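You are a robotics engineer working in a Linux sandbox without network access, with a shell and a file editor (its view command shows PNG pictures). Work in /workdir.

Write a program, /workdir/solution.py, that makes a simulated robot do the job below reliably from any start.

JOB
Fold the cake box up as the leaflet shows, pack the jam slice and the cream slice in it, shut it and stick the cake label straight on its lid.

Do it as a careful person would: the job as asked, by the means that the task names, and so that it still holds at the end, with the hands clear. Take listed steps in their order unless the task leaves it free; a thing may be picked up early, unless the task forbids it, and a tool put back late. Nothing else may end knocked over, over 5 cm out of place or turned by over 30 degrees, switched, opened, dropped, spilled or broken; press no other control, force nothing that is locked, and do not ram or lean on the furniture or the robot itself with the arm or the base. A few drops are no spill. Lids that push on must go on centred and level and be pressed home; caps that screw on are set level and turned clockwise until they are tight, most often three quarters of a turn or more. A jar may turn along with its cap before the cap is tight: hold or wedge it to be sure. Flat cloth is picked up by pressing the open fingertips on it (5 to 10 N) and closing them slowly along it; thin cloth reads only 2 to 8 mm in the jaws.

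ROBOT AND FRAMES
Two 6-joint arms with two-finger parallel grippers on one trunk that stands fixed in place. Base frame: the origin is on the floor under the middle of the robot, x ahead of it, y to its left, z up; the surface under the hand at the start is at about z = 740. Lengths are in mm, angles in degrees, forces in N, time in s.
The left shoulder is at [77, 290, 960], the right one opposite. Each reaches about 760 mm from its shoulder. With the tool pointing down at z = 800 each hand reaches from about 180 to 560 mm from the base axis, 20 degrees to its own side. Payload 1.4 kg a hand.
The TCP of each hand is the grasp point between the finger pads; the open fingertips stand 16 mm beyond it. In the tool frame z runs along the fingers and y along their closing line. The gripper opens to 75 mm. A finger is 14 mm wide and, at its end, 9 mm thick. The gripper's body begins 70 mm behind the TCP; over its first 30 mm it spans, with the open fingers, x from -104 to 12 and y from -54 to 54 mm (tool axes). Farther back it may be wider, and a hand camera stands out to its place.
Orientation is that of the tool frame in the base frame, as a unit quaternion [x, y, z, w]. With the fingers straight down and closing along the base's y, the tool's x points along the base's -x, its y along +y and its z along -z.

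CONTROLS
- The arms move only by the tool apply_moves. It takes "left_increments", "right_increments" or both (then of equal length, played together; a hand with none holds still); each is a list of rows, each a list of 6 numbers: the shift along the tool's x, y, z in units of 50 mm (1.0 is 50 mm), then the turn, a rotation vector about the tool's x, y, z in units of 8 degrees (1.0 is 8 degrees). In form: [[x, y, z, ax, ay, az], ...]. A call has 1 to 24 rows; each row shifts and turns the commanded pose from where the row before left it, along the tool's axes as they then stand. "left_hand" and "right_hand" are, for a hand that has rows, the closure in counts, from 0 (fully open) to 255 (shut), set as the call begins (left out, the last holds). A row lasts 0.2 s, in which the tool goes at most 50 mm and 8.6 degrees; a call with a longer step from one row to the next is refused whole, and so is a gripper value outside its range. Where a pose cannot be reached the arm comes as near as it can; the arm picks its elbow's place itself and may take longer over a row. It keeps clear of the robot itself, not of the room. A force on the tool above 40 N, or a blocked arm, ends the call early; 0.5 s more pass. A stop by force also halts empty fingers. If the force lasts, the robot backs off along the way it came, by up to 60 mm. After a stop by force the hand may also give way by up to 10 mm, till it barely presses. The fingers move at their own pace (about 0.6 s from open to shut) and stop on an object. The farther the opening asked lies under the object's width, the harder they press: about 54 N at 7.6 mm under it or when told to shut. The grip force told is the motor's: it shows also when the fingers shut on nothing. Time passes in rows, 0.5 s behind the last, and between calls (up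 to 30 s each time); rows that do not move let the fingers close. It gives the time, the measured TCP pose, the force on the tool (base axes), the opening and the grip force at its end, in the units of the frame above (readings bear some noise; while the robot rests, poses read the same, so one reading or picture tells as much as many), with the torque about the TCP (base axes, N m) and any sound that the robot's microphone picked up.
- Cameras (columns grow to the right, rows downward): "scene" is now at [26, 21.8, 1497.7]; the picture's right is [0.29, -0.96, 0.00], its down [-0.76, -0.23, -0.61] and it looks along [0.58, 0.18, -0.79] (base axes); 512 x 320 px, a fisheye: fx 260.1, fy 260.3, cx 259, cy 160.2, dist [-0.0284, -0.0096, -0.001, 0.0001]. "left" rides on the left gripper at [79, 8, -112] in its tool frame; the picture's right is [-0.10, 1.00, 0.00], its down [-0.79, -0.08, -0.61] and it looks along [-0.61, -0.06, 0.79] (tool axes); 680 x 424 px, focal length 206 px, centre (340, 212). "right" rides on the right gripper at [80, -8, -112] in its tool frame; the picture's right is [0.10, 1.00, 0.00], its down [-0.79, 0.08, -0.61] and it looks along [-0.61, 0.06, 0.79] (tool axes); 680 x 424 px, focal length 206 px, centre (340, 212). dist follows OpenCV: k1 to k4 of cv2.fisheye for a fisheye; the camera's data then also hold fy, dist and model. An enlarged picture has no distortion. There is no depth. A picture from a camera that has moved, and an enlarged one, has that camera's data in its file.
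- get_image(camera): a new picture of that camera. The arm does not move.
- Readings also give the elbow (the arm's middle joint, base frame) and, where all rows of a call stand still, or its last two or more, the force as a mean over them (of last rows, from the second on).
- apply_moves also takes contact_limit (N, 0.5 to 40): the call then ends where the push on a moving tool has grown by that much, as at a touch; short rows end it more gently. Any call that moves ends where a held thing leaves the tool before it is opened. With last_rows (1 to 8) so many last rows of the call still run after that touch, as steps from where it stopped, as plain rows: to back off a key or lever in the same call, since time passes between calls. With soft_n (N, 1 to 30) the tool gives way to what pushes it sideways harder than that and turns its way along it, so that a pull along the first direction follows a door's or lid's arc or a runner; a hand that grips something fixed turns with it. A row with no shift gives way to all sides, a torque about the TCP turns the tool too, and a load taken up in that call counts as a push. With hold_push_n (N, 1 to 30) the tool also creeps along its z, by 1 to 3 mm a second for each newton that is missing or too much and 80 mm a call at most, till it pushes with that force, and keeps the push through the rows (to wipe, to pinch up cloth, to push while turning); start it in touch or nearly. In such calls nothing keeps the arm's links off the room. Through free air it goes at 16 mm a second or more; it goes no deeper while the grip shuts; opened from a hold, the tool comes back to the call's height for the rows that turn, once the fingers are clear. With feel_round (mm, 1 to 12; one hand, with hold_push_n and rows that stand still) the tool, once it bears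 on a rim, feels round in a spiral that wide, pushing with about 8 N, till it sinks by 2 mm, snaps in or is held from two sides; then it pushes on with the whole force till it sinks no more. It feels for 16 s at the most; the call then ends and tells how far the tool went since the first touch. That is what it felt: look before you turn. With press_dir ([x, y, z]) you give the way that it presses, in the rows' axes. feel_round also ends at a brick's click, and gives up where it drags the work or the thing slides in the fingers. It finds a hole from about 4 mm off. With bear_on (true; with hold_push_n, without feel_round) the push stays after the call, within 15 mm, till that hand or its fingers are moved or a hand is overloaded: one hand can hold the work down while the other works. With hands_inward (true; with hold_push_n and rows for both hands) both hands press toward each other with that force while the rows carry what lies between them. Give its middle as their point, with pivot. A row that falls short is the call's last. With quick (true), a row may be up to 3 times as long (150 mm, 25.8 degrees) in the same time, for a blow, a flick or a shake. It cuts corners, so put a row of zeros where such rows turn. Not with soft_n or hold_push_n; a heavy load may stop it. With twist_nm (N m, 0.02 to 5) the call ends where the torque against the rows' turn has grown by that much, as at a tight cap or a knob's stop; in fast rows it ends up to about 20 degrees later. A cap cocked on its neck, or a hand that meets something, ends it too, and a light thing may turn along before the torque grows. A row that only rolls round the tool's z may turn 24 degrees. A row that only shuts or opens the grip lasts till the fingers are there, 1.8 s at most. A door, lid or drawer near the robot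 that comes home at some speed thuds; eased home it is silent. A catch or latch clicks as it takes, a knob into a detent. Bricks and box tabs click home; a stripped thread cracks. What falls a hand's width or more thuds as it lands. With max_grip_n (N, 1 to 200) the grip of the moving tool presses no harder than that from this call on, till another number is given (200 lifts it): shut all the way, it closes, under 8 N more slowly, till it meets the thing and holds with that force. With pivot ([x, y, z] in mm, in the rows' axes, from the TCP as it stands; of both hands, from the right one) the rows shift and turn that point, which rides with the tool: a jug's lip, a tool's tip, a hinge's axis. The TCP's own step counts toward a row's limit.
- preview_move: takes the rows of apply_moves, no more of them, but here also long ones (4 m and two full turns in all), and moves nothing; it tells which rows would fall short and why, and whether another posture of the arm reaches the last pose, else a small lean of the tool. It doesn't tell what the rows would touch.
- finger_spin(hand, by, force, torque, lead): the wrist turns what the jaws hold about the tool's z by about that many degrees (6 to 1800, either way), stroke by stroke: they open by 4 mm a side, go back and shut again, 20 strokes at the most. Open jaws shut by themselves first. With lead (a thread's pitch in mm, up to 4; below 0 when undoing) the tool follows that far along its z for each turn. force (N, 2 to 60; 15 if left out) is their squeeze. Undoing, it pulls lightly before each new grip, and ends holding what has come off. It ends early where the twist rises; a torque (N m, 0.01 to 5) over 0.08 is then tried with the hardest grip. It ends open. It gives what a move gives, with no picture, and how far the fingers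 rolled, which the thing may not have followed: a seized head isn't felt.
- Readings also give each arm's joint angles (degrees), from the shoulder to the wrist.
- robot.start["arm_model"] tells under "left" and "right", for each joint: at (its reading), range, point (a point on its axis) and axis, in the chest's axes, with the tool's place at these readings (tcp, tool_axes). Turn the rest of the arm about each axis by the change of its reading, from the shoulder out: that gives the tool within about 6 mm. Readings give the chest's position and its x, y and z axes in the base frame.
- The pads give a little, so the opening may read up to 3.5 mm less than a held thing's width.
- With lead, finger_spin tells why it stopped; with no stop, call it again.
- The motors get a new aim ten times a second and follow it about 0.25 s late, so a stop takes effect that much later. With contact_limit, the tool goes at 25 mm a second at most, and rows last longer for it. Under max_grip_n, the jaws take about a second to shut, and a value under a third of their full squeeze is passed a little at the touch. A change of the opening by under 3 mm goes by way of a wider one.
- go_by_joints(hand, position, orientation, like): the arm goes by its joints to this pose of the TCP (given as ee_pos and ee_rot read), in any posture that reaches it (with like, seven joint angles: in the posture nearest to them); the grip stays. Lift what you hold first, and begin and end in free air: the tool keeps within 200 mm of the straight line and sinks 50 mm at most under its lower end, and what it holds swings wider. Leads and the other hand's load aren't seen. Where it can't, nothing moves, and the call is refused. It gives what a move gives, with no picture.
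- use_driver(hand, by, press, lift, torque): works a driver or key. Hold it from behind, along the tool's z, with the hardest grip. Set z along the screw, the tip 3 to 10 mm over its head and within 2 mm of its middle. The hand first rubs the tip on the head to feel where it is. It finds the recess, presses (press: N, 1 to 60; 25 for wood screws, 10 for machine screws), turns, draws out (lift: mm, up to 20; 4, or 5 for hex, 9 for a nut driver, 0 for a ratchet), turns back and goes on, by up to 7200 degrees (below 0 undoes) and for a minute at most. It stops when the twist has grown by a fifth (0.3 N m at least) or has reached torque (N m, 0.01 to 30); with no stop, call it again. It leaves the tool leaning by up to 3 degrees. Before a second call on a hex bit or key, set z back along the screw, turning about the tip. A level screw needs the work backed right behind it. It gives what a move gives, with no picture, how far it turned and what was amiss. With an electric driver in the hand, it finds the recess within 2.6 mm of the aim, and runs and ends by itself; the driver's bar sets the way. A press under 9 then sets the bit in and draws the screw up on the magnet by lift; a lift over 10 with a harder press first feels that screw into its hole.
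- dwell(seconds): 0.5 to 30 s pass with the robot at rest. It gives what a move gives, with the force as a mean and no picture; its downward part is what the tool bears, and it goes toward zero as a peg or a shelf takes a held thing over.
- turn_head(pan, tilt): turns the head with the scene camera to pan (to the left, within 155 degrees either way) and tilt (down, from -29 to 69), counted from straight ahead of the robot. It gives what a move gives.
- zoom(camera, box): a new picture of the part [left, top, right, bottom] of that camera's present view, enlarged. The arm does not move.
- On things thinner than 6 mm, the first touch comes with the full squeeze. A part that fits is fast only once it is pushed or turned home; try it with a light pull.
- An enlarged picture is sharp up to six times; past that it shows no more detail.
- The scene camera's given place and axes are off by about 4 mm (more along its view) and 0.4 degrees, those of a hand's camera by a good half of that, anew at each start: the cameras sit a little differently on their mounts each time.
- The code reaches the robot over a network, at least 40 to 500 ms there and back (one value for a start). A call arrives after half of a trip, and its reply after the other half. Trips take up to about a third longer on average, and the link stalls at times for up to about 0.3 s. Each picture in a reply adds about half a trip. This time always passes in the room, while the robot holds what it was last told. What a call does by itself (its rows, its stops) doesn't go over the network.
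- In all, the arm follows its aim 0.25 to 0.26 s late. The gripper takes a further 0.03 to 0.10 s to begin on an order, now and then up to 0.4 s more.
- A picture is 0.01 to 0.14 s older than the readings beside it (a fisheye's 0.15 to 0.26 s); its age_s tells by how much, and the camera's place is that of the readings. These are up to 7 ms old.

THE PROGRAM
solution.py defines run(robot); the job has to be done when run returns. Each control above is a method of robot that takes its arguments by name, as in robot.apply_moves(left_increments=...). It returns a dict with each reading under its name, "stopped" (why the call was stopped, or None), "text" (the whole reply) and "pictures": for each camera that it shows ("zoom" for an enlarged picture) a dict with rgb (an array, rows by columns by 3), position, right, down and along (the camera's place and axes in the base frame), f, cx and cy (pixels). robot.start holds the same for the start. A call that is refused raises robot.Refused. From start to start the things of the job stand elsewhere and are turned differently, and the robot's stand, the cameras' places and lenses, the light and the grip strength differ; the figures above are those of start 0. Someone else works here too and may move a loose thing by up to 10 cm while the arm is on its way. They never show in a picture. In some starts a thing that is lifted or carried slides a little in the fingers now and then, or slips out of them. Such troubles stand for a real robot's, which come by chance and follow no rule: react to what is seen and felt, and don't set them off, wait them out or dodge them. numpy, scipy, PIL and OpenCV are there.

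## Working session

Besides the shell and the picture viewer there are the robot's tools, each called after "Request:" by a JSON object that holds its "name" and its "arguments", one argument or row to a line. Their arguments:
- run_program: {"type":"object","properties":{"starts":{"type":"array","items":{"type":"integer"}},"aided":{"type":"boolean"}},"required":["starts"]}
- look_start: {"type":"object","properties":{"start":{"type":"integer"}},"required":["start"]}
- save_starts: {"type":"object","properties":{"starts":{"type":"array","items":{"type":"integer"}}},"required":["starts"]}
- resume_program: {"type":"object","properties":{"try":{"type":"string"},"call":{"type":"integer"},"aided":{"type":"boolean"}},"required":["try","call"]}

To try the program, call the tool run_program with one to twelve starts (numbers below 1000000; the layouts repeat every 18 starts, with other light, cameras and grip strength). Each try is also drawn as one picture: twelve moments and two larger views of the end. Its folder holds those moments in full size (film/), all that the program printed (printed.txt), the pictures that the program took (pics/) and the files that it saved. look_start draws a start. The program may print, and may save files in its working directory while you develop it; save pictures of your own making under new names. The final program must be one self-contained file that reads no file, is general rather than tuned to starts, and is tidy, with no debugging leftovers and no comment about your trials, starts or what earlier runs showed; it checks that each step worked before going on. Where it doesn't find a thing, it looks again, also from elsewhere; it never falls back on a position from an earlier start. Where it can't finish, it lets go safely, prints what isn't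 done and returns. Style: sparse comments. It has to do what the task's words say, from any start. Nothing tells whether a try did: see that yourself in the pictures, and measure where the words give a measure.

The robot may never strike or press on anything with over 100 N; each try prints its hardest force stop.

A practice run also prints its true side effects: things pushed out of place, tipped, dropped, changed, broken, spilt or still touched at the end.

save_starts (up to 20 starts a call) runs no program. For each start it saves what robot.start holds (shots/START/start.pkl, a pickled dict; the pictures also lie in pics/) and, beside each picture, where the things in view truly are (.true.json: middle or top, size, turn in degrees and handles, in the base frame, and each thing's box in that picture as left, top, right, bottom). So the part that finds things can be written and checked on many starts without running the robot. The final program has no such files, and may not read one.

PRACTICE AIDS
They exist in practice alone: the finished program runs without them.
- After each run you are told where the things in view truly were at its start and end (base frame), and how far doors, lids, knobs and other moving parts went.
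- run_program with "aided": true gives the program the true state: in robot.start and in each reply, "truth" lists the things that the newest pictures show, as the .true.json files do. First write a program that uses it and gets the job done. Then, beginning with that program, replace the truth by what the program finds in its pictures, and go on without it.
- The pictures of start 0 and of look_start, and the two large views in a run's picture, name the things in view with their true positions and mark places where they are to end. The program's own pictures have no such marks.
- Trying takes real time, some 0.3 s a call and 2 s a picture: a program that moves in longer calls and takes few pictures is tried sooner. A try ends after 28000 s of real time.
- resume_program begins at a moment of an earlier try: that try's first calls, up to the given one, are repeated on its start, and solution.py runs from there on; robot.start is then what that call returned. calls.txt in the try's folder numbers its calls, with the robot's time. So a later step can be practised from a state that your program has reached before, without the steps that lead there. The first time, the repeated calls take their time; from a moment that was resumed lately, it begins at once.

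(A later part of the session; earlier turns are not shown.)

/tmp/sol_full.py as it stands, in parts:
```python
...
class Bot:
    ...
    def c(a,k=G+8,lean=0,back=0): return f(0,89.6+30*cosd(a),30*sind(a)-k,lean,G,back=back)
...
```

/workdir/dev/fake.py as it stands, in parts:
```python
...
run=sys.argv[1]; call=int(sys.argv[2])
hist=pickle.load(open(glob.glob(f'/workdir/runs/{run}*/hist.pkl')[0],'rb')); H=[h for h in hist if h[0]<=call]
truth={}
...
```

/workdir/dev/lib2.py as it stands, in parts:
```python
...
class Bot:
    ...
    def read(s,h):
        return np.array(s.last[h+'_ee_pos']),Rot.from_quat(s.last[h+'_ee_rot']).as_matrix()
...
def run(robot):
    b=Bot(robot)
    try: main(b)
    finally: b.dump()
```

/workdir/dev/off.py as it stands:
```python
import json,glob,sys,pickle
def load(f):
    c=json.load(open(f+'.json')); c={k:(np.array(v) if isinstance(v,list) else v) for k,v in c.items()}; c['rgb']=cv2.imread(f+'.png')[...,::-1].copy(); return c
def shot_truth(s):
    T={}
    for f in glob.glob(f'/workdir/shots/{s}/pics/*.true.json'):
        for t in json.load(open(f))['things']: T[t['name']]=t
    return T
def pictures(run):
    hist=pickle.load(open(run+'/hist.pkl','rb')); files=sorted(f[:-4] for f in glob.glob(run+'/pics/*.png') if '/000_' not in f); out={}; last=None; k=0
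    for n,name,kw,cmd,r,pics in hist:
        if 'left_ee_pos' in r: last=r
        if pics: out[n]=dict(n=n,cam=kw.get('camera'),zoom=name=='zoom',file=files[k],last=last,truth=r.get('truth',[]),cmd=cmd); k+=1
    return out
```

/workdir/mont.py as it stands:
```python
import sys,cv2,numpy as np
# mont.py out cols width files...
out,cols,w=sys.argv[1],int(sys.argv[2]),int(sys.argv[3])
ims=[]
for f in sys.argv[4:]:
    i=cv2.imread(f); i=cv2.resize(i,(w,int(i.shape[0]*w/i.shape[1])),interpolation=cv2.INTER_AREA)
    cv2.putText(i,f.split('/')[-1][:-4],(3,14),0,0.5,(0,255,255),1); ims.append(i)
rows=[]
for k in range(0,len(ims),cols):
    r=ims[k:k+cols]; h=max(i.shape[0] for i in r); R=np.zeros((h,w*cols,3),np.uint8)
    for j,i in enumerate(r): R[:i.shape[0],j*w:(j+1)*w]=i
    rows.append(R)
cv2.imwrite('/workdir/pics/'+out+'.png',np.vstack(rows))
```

```bash
cd /workdir; cat > dev/pk.py <<'E'
import sys,os
exec(open('/workdir/dev/lib2.py').read()); exec(open('/workdir/dev/off.py').read())
# pk.py cols width run:lo:hi[:tag] ...
fs=[]
for a in sys.argv[3:]:
    run,lo,hi,*tag=a.split(':'); run='/workdir/runs/'+run.replace('/','_start'); P=pictures(run); M=pickle.load(open(run+'/marks.pkl','rb'))[0]
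    for n,t,*_ in M:
        if int(lo)<=n<=int(hi) and(not tag or tag[0] in t): fs.append(P[n]['file']+'.png'); print(n,t,end='; ')
os.system(f'python3 /workdir/mont.py m {sys.argv[1]} {sys.argv[2]} '+' '.join(fs))
E
for s in 10 14 2 7; do grep -E " (lift|44|80|155|flap|wing|95|75|front|110|back) " runs/074_start$s/printed.txt | cut -c1-110 | grep -v "^\[" | head -24; echo; done; python3 dev/pk.py 3 520 074/10:216:228 074/14:250:259
```

```text
62 95 lift low=0 lwt=19 liw=22 | 427 -32 -57.0  [-180  -16   31] [ 6 -1 -4]
63 96 44 low=0 lwt=7 liw=14 | 431 -37 -57.0  [-174  -19    7] [ 24  -4 -17]
64 98 80 low=0 lwt=46 liw=23 | 433 -43 -57.0  [-138  -16   25] [ 1 -1  9]
66 101 155 low=0 lwt=117 liw=17 | 433 -43 -57.0  [-115  -14   10] [ 3 -1 -5]
68 105 flap low=0 lwt=58 liw=9 | 430 -37 -57.0  [-178  -18   77] [2 0 4]
93 136 lift row=0 rwt=20 riw=20 | 347 87 -90.0  [176 -19  31] [ 0  1 -2]
94 138 44 row=0 rwt=14 riw=23 | 346 91 -89.0  [159 -19  13] [-8 -1 -4]
95 139 80 row=0 rwt=34 riw=25 | 346 91 -89.0  [150 -20  23] [-10   0  -1]
97 142 155 row=0 rwt=145 riw=4 | 346 91 -89.0  [115 -21  16] [ -4   2 -11]
99 146 flap row=0 rwt=74 riw=10 | 347 90 -89.0  [178 -16  78] [ 1 -8  2]
112 164 95 rlw=95 l=0 | 346 90 -89.0  [ 70 145  46] [ 15 -38  -8]
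116 171 wing rlw=91 l=0 | 347 90 -89.0  [ 96 148  68] [  50 -101  -19]
129 189 95 llw=94 l=0 | 346 90 -89.0  [-77 147  33] [ 2  3 -1]
132 195 wing llw=88 l=0 | 347 90 -89.0  [-98 149  71] [ 0 -9 -1]
155 229 75 fw=44 lfe=0 rfe=0 | 360 19 -1.0  [-21 -80  37] [-6  8 -4]
157 232 front fw=18 lfe=0 rfe=0 | 360 19 -1.0  [ -22 -111   77] [-4 -1 -1]
170 250 110 fw=18? bw=0 l=0 tf=118 rbe=0 | 360 18 -1.0  [-20 170  33] [ 1 -3  0]
192 283 back fw=18 bw=78 l=-51 tf=46 rbe=0? | 361 19 -1.0  [-22 111 173] [ 3 -3  3]
204 305 front fw=86 lfe=-32 rfe=-32 bw=78 l=-51 | 361 19 -1.0  [-32 -68  75] [-3  0  3]

60 107 lift low=0 lwt=17 liw=20 | 442 21 -96.0  [-181  -20   33] [ 0  7 -3]
61 109 44 low=0 lwt=14 liw=23 | 441 20 -96.0  [-160  -18   13] [ 6 -3 -2]
62 111 80 low=0 lwt=58 liw=23 | 441 20 -96.0  [-141  -19   26] [ 5 -5  2]
64 114 155 low=0 lwt=140 liw=6 | 441 20 -96.0  [-114  -19   17] [ 2  2 -8]
66 119 flap low=0 lwt=72 liw=9 | 441 20 -96.0  [-177  -20   79] [0 3 1]
91 155 lift row=0 rwt=18 riw=17 | 356 -6 -90.0  [182 -18  32] [-3  3 -4]
92 156 44 row=0 rwt=20 riw=17 | 356 -4 -90.0  [160 -19  14] [-8  1 -6]
93 158 80 row=0 rwt=27 riw=19 | 356 -4 -89.0  [154 -18  21] [-12  -2  -1]
95 161 155 row=0 rwt=145 riw=3 | 356 -3 -89.0  [115 -18  17] [ -3   1 -10]
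97 165 flap row=0 rwt=75 riw=7 | 356 -4 -89.0  [176 -19  80] [0 2 2]
110 186 95 rlw=46 l=0 | 356 -4 -89.0  [105 147  33] [-9  7 -3]
113 192 wing rlw=88 l=0 | 356 -5 -89.0  [ 96 149  74] [ 18 -68 -13]
126 212 95 llw=88 l=0 | 356 -5 -89.0  [-78 147  37] [ 1  0 -3]
129 218 wing llw=85 l=0 | 356 -4 -89.0  [-96 148  71] [ 4 10  2]
151 255 75 fw=69 lfe=0 rfe=0 | 385 -70 -1.0  [-23 -60  41] [ 2  4 -1]
153 259 front fw=33 lfe=0 rfe=0 | 385 -70 -1.0  [ -23 -111   75] [-1  0  1]
166 280 110 fw=33 bw=0 l=0 tf=116 rbe=0 | 385 -71 -1.0  [-23 171  33] [ 2 -2 -1]
182 307 (155, 50, 78, 11, -1) fw=33 bw=146 l=-118 tf=54 rbe=0? | 385 -70 0.0  [-22  80  96] [  4 -12  -3]
183 308 (165, 56, 76, 14, 0) fw=33 bw=151 l=-126 tf=59 rbe=-30 | 385 -70 0.0  [-23  80  87] [  1 -11  -5]
188 317 back fw=32 bw=75 l=-56 tf=46 rbe=-30? | 385 -70 0.0  [-24 107 172] [ 8 -6  6]
200 340 front fw=84 lfe=-28 rfe=-28 bw=74 l=-56 | 385 -69 0.0  [-35 -65  77] [-2 -1  1]

right 193 right 126 right 155 right 154 right 172 left 180 left 162 left 165 left 149 left 188 rms 0.61 [ 3.9 
62 102 lift low=0 lwt=24 liw=19 | 313 -47 -83.0  [-179  -18   35] [ 7  0 -6]
63 104 44 low=0 lwt=14 liw=31 | 313 -49 -83.0  [-159  -21   15] [11  0 -9]
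64 105 80 low=0 lwt=41 liw=46 | 313 -49 -83.0  [-142  -20   25] [ 5 -3  1]
66 108 155 low=0 lwt=126 liw=24 | 313 -49 -83.0  [-114  -19   17] [  5   3 -12]
68 112 flap low=0 lwt=64 liw=21 | 313 -48 -83.0  [-178  -19   81] [3 4 1]
93 147 lift row=0 rwt=16 riw=27 | 340 8 -90.0  [179 -19  36] [-3  5 -6]
94 148 44 row=0 rwt=13 riw=28 | 340 8 -90.0  [160 -17  16] [-11  -3  -7]
95 150 80 row=0 rwt=26 riw=56 | 340 9 -89.0  [145 -17  25] [-6 -1 -2]
97 153 155 row=0 rwt=98 riw=56 | 340 9 -89.0  [115 -17  19] [ -4   2 -13]
99 157 flap row=0 rwt=49 riw=34 | 340 8 -89.0  [176 -19  80] [0 3 1]
112 176 95 rlw=88 l=0 | 340 8 -89.0  [ 78 147  35] [-1 -2 -2]
116 183 wing rlw=92 l=0 | 340 8 -89.0  [ 96 148  72] [-2  7  1]
129 202 95 llw=37 l=0 | 340 8 -89.0  [-110  147   25] [ 8 -7 -2]
132 208 wing llw=83 l=0 | 340 9 -89.0  [-100  147   66] [ 7 21  5]
155 243 75 fw=76 lfe=0 rfe=0 | 357 -61 -1.0  [-22 -56  42] [-4  2 -1]
157 247 front fw=36 lfe=0 rfe=0 | 357 -62 -1.0  [ -21 -110   76] [-4 -1  0]
169 265 110 fw=36 bw=0 l=0 tf=116 rbe=0 | 357 -62 -1.0  [-22 172  33] [ 4 -3 -1]
191 300 back fw=36 bw=74 l=-54 tf=46 rbe=-34? | 357 -62 -1.0  [-23 110 172] [ 3 -3  3]
203 321 front fw=85 lfe=-34 rfe=-34 bw=74 l=-54 | 357 -61 -1.0  [-32 -67  75] [-4  1  3]

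67 102 lift row=0 rwt=28 riw=16 | 379 -127 55.0  [171  21  29] [ 13 -25  -1]
68 104 44 row=0 rwt=21 riw=15 | 379 -127 55.0  [170  18  20] [  4 -23  -6]
69 105 80 row=0 rwt=77 riw=16 | 379 -127 55.0  [136  18  33] [ 10 -27  -2]
71 109 155 row=0 rwt=141 riw=7 | 379 -127 55.0  [109  20  19] [  3 -16  -8]
73 113 flap row=0 rwt=74 riw=6 | 379 -127 55.0  [178  21  78] [ 0 -3  2]
107 166 lift low=0 lwt=22 liw=15 | 343 -9 -90.0  [-181  -21   32] [ 3  5 -4]
108 168 44 low=0 lwt=21 liw=15 | 343 -13 -90.0  [-159  -20   12] [ 6  2 -6]
109 170 80 low=0 lwt=55 liw=15 | 343 -13 -90.0  [-144  -20   24] [4 2 0]
111 173 155 low=0 lwt=146 liw=3 | 343 -13 -90.0  [-114  -21   15] [  2   4 -10]
113 177 flap low=0 lwt=75 liw=4 | 342 -10 -90.0  [-177  -20   79] [1 4 2]
126 195 95 rlw=62 l=0 | 341 -10 -90.0  [ 90 145  31] [-3 -6 -2]
129 201 wing rlw=87 l=0 | 342 -10 -90.0  [ 94 146  69] [-7 22  4]
142 220 95 llw=73 l=0 | 341 -10 -90.0  [-86 146  32] [ 5  6 -2]
146 227 wing llw=90 l=0 | 342 -10 -90.0  [-99 147  71] [ 7 18  3]
169 261 75 fw=75 lfe=0 rfe=0 | 356 -72 -1.0  [-23 -55  43] [ 0  3 -1]
171 265 front fw=36 lfe=0 rfe=0 | 356 -73 -1.0  [ -21 -111   73] [-2  1  3]
184 284 110 fw=36 bw=0 l=0 tf=116 rbe=0 | 356 -73 -1.0  [-23 172  33] [ 1 -3 -1]
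206 317 back fw=35 bw=73 l=-54 tf=45 rbe=0? | 356 -72 -1.0  [-22 111 173] [ 3 -5  3]
218 338 front fw=84 lfe=-33 rfe=-33 bw=73 l=-54 | 356 -72 -1.0  [-34 -64  74] [-4 -2  3]
311 465 75 fw=78 bw=70 rfe=88 rbe=87 row=85 rwt=70 riw=4 | 359 -12 -90.0  [89  3 44] [-2  1  0]

216 rest; 217 clamp; 220 peek left clamp; 224 ear; 227 peek right ear; 252 peek right clamp; 256 ear; 259 peek left ear; 
```

View /workdir/pics/m.png

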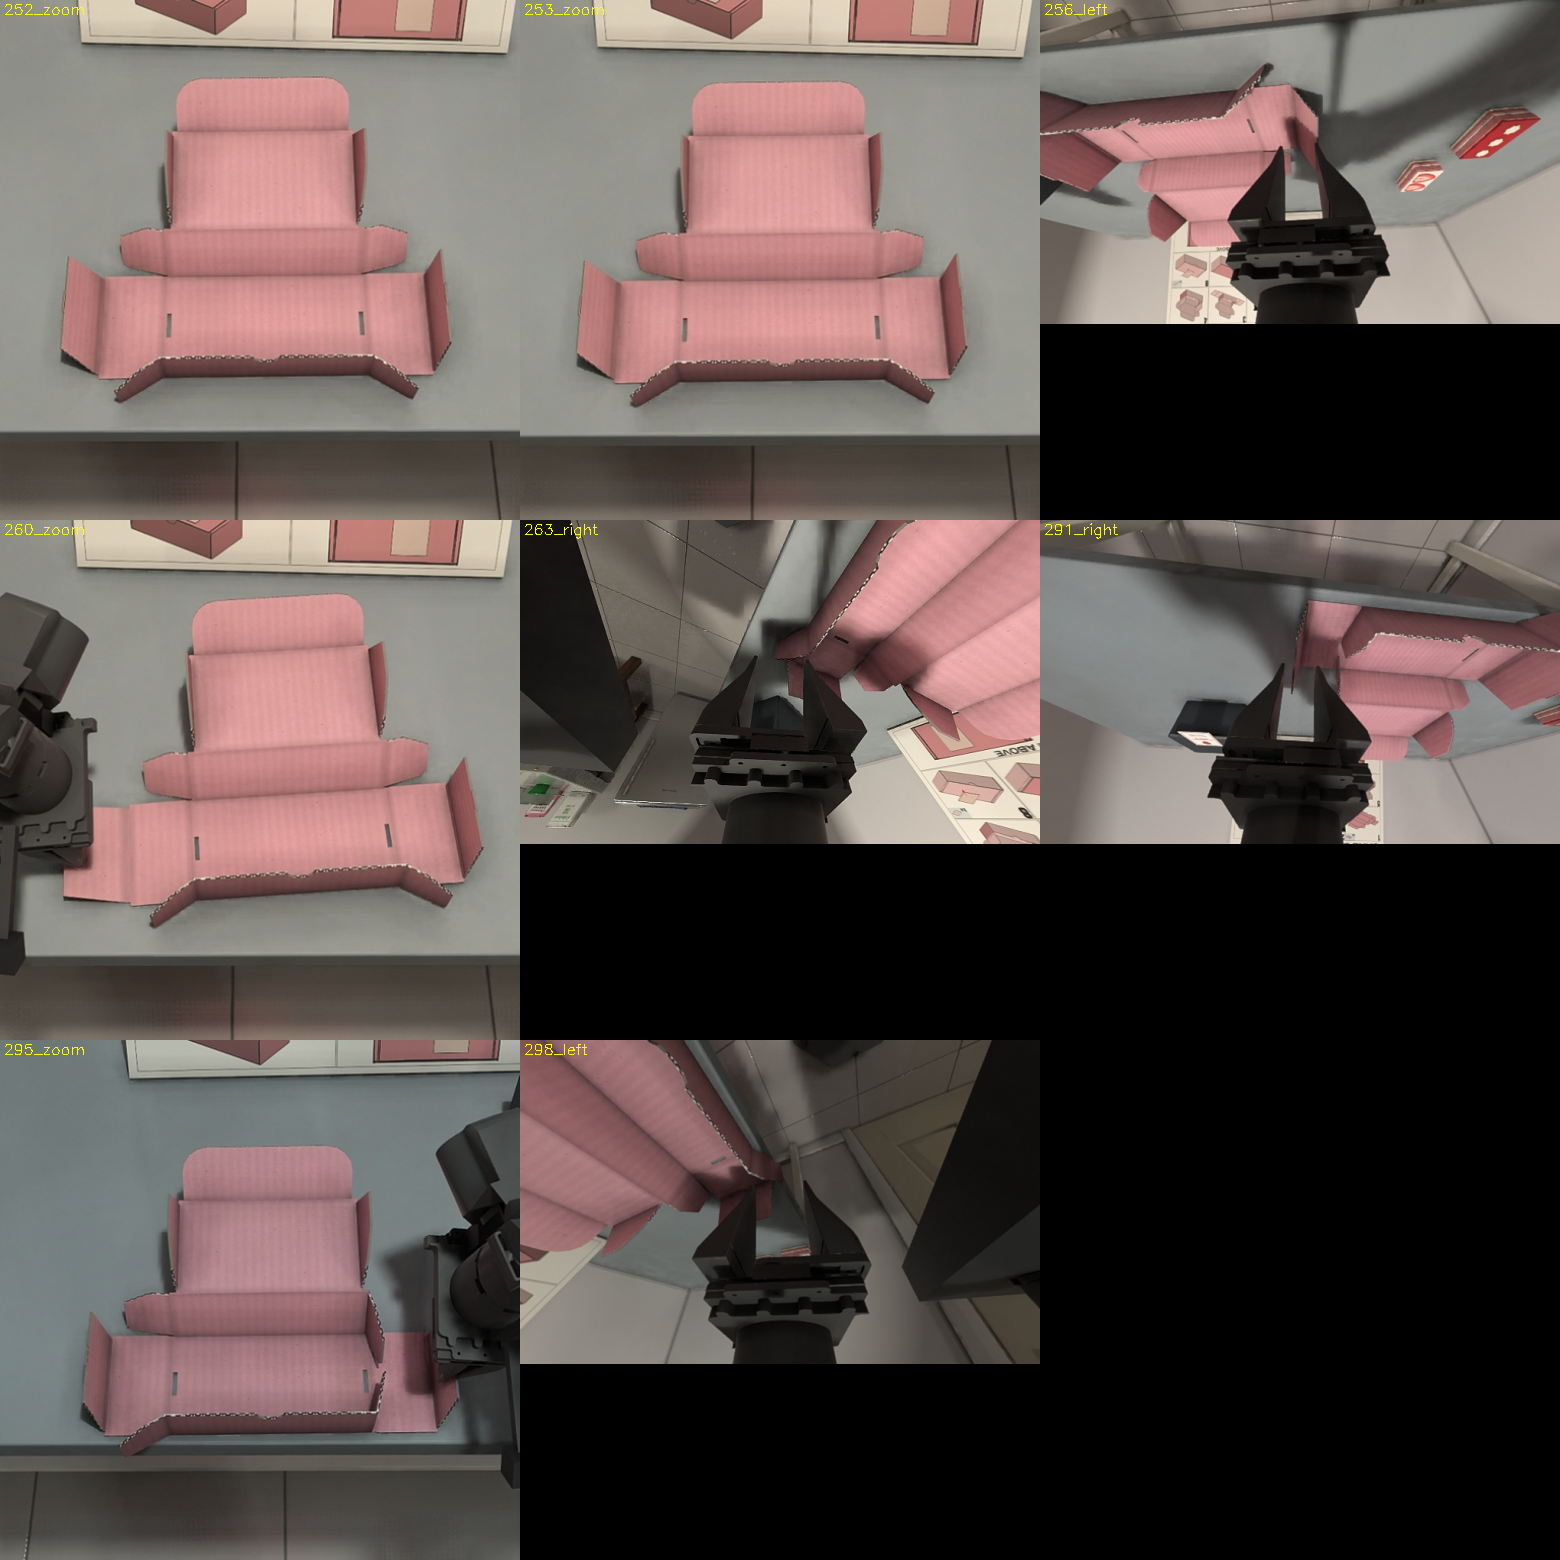

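```bash
cd /workdir && cat > dev/tr.py <<'E'
import sys,pickle,numpy as np
run,lo,hi=sys.argv[1].split(':'); H=pickle.load(open('/workdir/runs/'+run.replace('/','_start')+'/hist.pkl','rb')); names=sys.argv[2:]
for n,name,kw,cmd,r,pics in H:
    if int(lo)<=n<=int(hi):
        T={''.join(w[0] for w in t['name'].replace('cake box ','').split()):t for t in r.get('truth',[])}; c=T.get('cb',{})
        print(n,name[:5],''.join(k[0] for k in kw if 'incr' in k),c.get('centre'),c.get('yaw'),c.get('tilt'),*[f"{k}={T[k]['now']:.0f}" for k in names if k in T],r.get('left_finger_gap'),r.get('right_finger_gap'))
E
python3 dev/tr.py 074/14:243:264 low lwt liw row rwt riw fw lfe; python3 dev/tr.py 074/7:264:281 low lwt liw row rwt riw fw lfe;  python3 dev/tr.py 073/0:243:260 low lwt liw row rwt riw fw lfe
```

```text
243 get_i  [378.0, 5.0, 741.0] -89.0 0 low=-0 lwt=69 liw=11 row=1 rwt=74 riw=6 fw=84 lfe=-28 None None
244 apply l [377.0, 6.0, 741.0] -90.0 0 low=1 lwt=78 liw=11 row=1 rwt=74 riw=6 fw=84 lfe=-28 1.4 24.4
245 apply l [377.0, 6.0, 741.0] -90.0 0 low=1 lwt=72 liw=9 row=1 rwt=74 riw=6 fw=84 lfe=-28 30.5 24.4
246 apply l [377.0, 6.0, 741.0] -90.0 0 low=1 lwt=72 liw=9 row=1 rwt=74 riw=6 fw=84 lfe=-28 30.5 24.4
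247 apply lr [377.0, 6.0, 741.0] -90.0 0 low=1 lwt=72 liw=9 row=1 rwt=74 riw=6 lfe=-28 30.5 24.4
248 zoom  [377.0, 6.0, 741.0] -90.0 0 low=1 lwt=72 liw=9 row=1 rwt=74 riw=6 lfe=-28 None None
249 zoom  [377.0, 6.0, 741.0] -90.0 0 low=1 lwt=72 liw=9 row=1 rwt=74 riw=6 lfe=-28 None None
250 apply r [377.0, 6.0, 741.0] -90.0 0 liw=9 row=1 rwt=74 riw=6 fw=84 30.5 29.8
251 apply r [377.0, 6.0, 741.0] -90.0 0 liw=9 row=1 rwt=74 riw=6 fw=84 30.5 29.8
252 get_i  [377.0, 6.0, 741.0] -90.0 0 liw=9 row=1 rwt=74 riw=6 fw=84 None None
253 apply r [377.0, 6.0, 741.0] -90.0 0 liw=9 row=1 rwt=74 riw=6 fw=84 30.5 29.8
254 apply r [376.0, 4.0, 741.0] -89.0 0 liw=9 row=0 rwt=81 riw=8 fw=84 30.5 1.3
255 apply r [375.0, 4.0, 741.0] -89.0 0 liw=9 row=-0 rwt=73 riw=8 fw=84 30.5 1.3
256 zoom  [375.0, 4.0, 741.0] -89.0 0 liw=9 row=-0 rwt=73 riw=8 fw=84 None None
257 apply l [375.0, 4.0, 741.0] -89.0 0 low=1 lwt=72 liw=9 row=-0 rwt=73 riw=8 fw=84 lfe=-28 46.3 1.3
258 apply l [375.0, 4.0, 741.0] -89.0 0 low=1 lwt=72 liw=9 row=-0 rwt=73 riw=8 fw=84 lfe=-28 46.3 1.3
259 get_i  [375.0, 4.0, 741.0] -89.0 0 low=1 lwt=72 liw=9 row=-0 rwt=73 riw=8 fw=84 lfe=-28 None None
260 apply l [375.0, 4.0, 741.0] -89.0 0 low=1 lwt=72 liw=9 row=-0 rwt=73 riw=8 fw=84 lfe=-28 46.3 1.3
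261 apply l [375.0, 4.0, 741.0] -89.0 0 low=1 lwt=72 liw=9 row=-0 rwt=73 riw=8 fw=81 lfe=1 25.2 1.3
262 apply l [379.0, 5.0, 741.0] -91.0 0 low=-0 lwt=74 liw=9 row=-0 rwt=72 riw=8 fw=83 lfe=8 4.4 1.3
263 apply l [390.0, 5.0, 742.0] -93.0 1 low=32 lwt=108 liw=13 row=-1 rwt=72 riw=8 fw=49 lfe=107 6.0 1.4
264 apply lr [382.0, 6.0, 742.0] -91.0 1 low=21 lwt=72 liw=9 row=-2 rwt=72 riw=9 fw=88 lfe=149 0.6 1.4
264 apply l [359.0, -9.0, 741.0] -90.0 0 low=1 lwt=75 liw=4 row=1 rwt=74 riw=5 fw=84 lfe=-32 30.4 24.6
265 apply lr [359.0, -9.0, 741.0] -90.0 0 low=1 lwt=75 liw=4 row=1 rwt=74 riw=5 lfe=-32 30.4 24.6
266 zoom  [359.0, -9.0, 741.0] -90.0 0 low=1 lwt=75 liw=4 row=1 rwt=74 riw=5 lfe=-32 None None
267 zoom  [359.0, -9.0, 741.0] -90.0 0 low=1 lwt=75 liw=4 row=1 rwt=74 riw=5 lfe=-32 None None
268 apply r [359.0, -9.0, 741.0] -90.0 0 liw=4 row=1 rwt=74 riw=5 fw=84 30.4 29.5
269 apply r [359.0, -9.0, 741.0] -90.0 0 liw=4 row=1 rwt=74 riw=5 fw=84 30.4 29.5
270 get_i  [359.0, -9.0, 741.0] -90.0 0 liw=4 row=1 rwt=74 riw=5 fw=84 None None
271 apply r [359.0, -9.0, 741.0] -90.0 0 liw=4 row=1 rwt=74 riw=5 fw=84 30.4 29.5
272 apply r [359.0, -12.0, 741.0] -90.0 0 liw=4 row=1 rwt=82 riw=7 fw=84 30.4 1.6
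273 apply r [359.0, -12.0, 741.0] -90.0 0 liw=4 row=-0 rwt=74 riw=6 fw=84 30.4 1.6
274 zoom  [359.0, -12.0, 741.0] -90.0 0 liw=4 row=-0 rwt=74 riw=6 fw=84 None None
275 apply l [359.0, -12.0, 741.0] -90.0 0 low=1 lwt=75 liw=4 row=-0 rwt=74 riw=6 fw=84 lfe=-32 45.3 1.6
276 apply l [359.0, -12.0, 741.0] -90.0 0 low=1 lwt=75 liw=4 row=-0 rwt=74 riw=6 fw=84 lfe=-32 45.3 1.6
277 get_i  [359.0, -12.0, 741.0] -90.0 0 low=1 lwt=75 liw=4 row=-0 rwt=74 riw=6 fw=84 lfe=-32 None None
278 apply l [359.0, -12.0, 741.0] -90.0 0 low=1 lwt=75 liw=4 row=-0 rwt=74 riw=6 fw=84 lfe=-32 45.3 1.6
279 apply l [359.0, -12.0, 741.0] -90.0 0 low=0 lwt=75 liw=4 row=-0 rwt=74 riw=6 fw=82 lfe=6 25.5 1.6
280 apply l [363.0, -12.0, 741.0] -92.0 0 low=0 lwt=80 liw=4 row=-0 rwt=74 riw=6 fw=83 lfe=8 4.7 1.3
281 apply l [360.0, -11.0, 741.0] -91.0 0 low=0 lwt=66 liw=2 row=-0 rwt=74 riw=6 fw=90 lfe=149 1.0 1.4
243 apply l [351.0, -8.0, 741.0] -89.0 0 low=1 lwt=74 liw=6 row=0 rwt=74 riw=3 fw=86 lfe=-34 30.3 24.7
244 apply l [351.0, -8.0, 741.0] -89.0 0 low=1 lwt=74 liw=6 row=0 rwt=74 riw=3 fw=86 lfe=-34 30.3 24.7
245 apply lr [351.0, -8.0, 741.0] -89.0 0 low=1 lwt=74 liw=6 row=0 rwt=74 riw=3 lfe=-34 30.3 24.7
246 zoom  [351.0, -8.0, 741.0] -89.0 0 low=1 lwt=74 liw=6 row=0 rwt=74 riw=3 lfe=-34 None None
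247 zoom  [351.0, -8.0, 741.0] -89.0 0 low=1 lwt=74 liw=6 row=0 rwt=74 riw=3 lfe=-34 None None
248 apply r [351.0, -8.0, 741.0] -89.0 0 liw=6 row=0 rwt=74 riw=3 fw=86 30.3 29.7
249 apply r [351.0, -8.0, 741.0] -89.0 0 liw=6 row=0 rwt=74 riw=3 fw=86 30.3 29.7
250 get_i  [351.0, -8.0, 741.0] -89.0 0 liw=6 row=0 rwt=74 riw=3 fw=86 None None
251 apply r [351.0, -8.0, 741.0] -89.0 0 liw=6 row=0 rwt=74 riw=3 fw=86 30.3 29.7
252 apply r [351.0, -10.0, 741.0] -89.0 0 liw=6 row=0 rwt=85 riw=5 fw=86 30.3 0.9
253 apply r [351.0, -9.0, 741.0] -89.0 0 liw=6 row=-0 rwt=77 riw=3 fw=86 30.3 0.9
254 zoom  [351.0, -9.0, 741.0] -89.0 0 liw=6 row=-0 rwt=77 riw=3 fw=86 None None
255 apply l [351.0, -9.0, 741.0] -88.0 0 low=0 lwt=74 liw=6 row=-0 rwt=77 riw=3 fw=86 lfe=-34 46.6 0.9
256 apply l [351.0, -9.0, 741.0] -88.0 0 low=0 lwt=74 liw=6 row=-0 rwt=77 riw=3 fw=86 lfe=-34 46.6 0.9
257 get_i  [351.0, -9.0, 741.0] -88.0 0 low=0 lwt=74 liw=6 row=-0 rwt=77 riw=3 fw=86 lfe=-34 None None
258 apply l [351.0, -9.0, 741.0] -88.0 0 low=0 lwt=74 liw=6 row=-0 rwt=77 riw=3 fw=86 lfe=-34 46.6 0.9
259 apply l [351.0, -9.0, 741.0] -89.0 0 low=0 lwt=74 liw=6 row=-0 rwt=77 riw=3 fw=85 lfe=3 26.5 0.9
260 apply l [352.0, -9.0, 741.0] -89.0 0 low=-0 lwt=74 liw=6 row=0 rwt=77 riw=4 fw=90 lfe=19 1.1 0.9
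```

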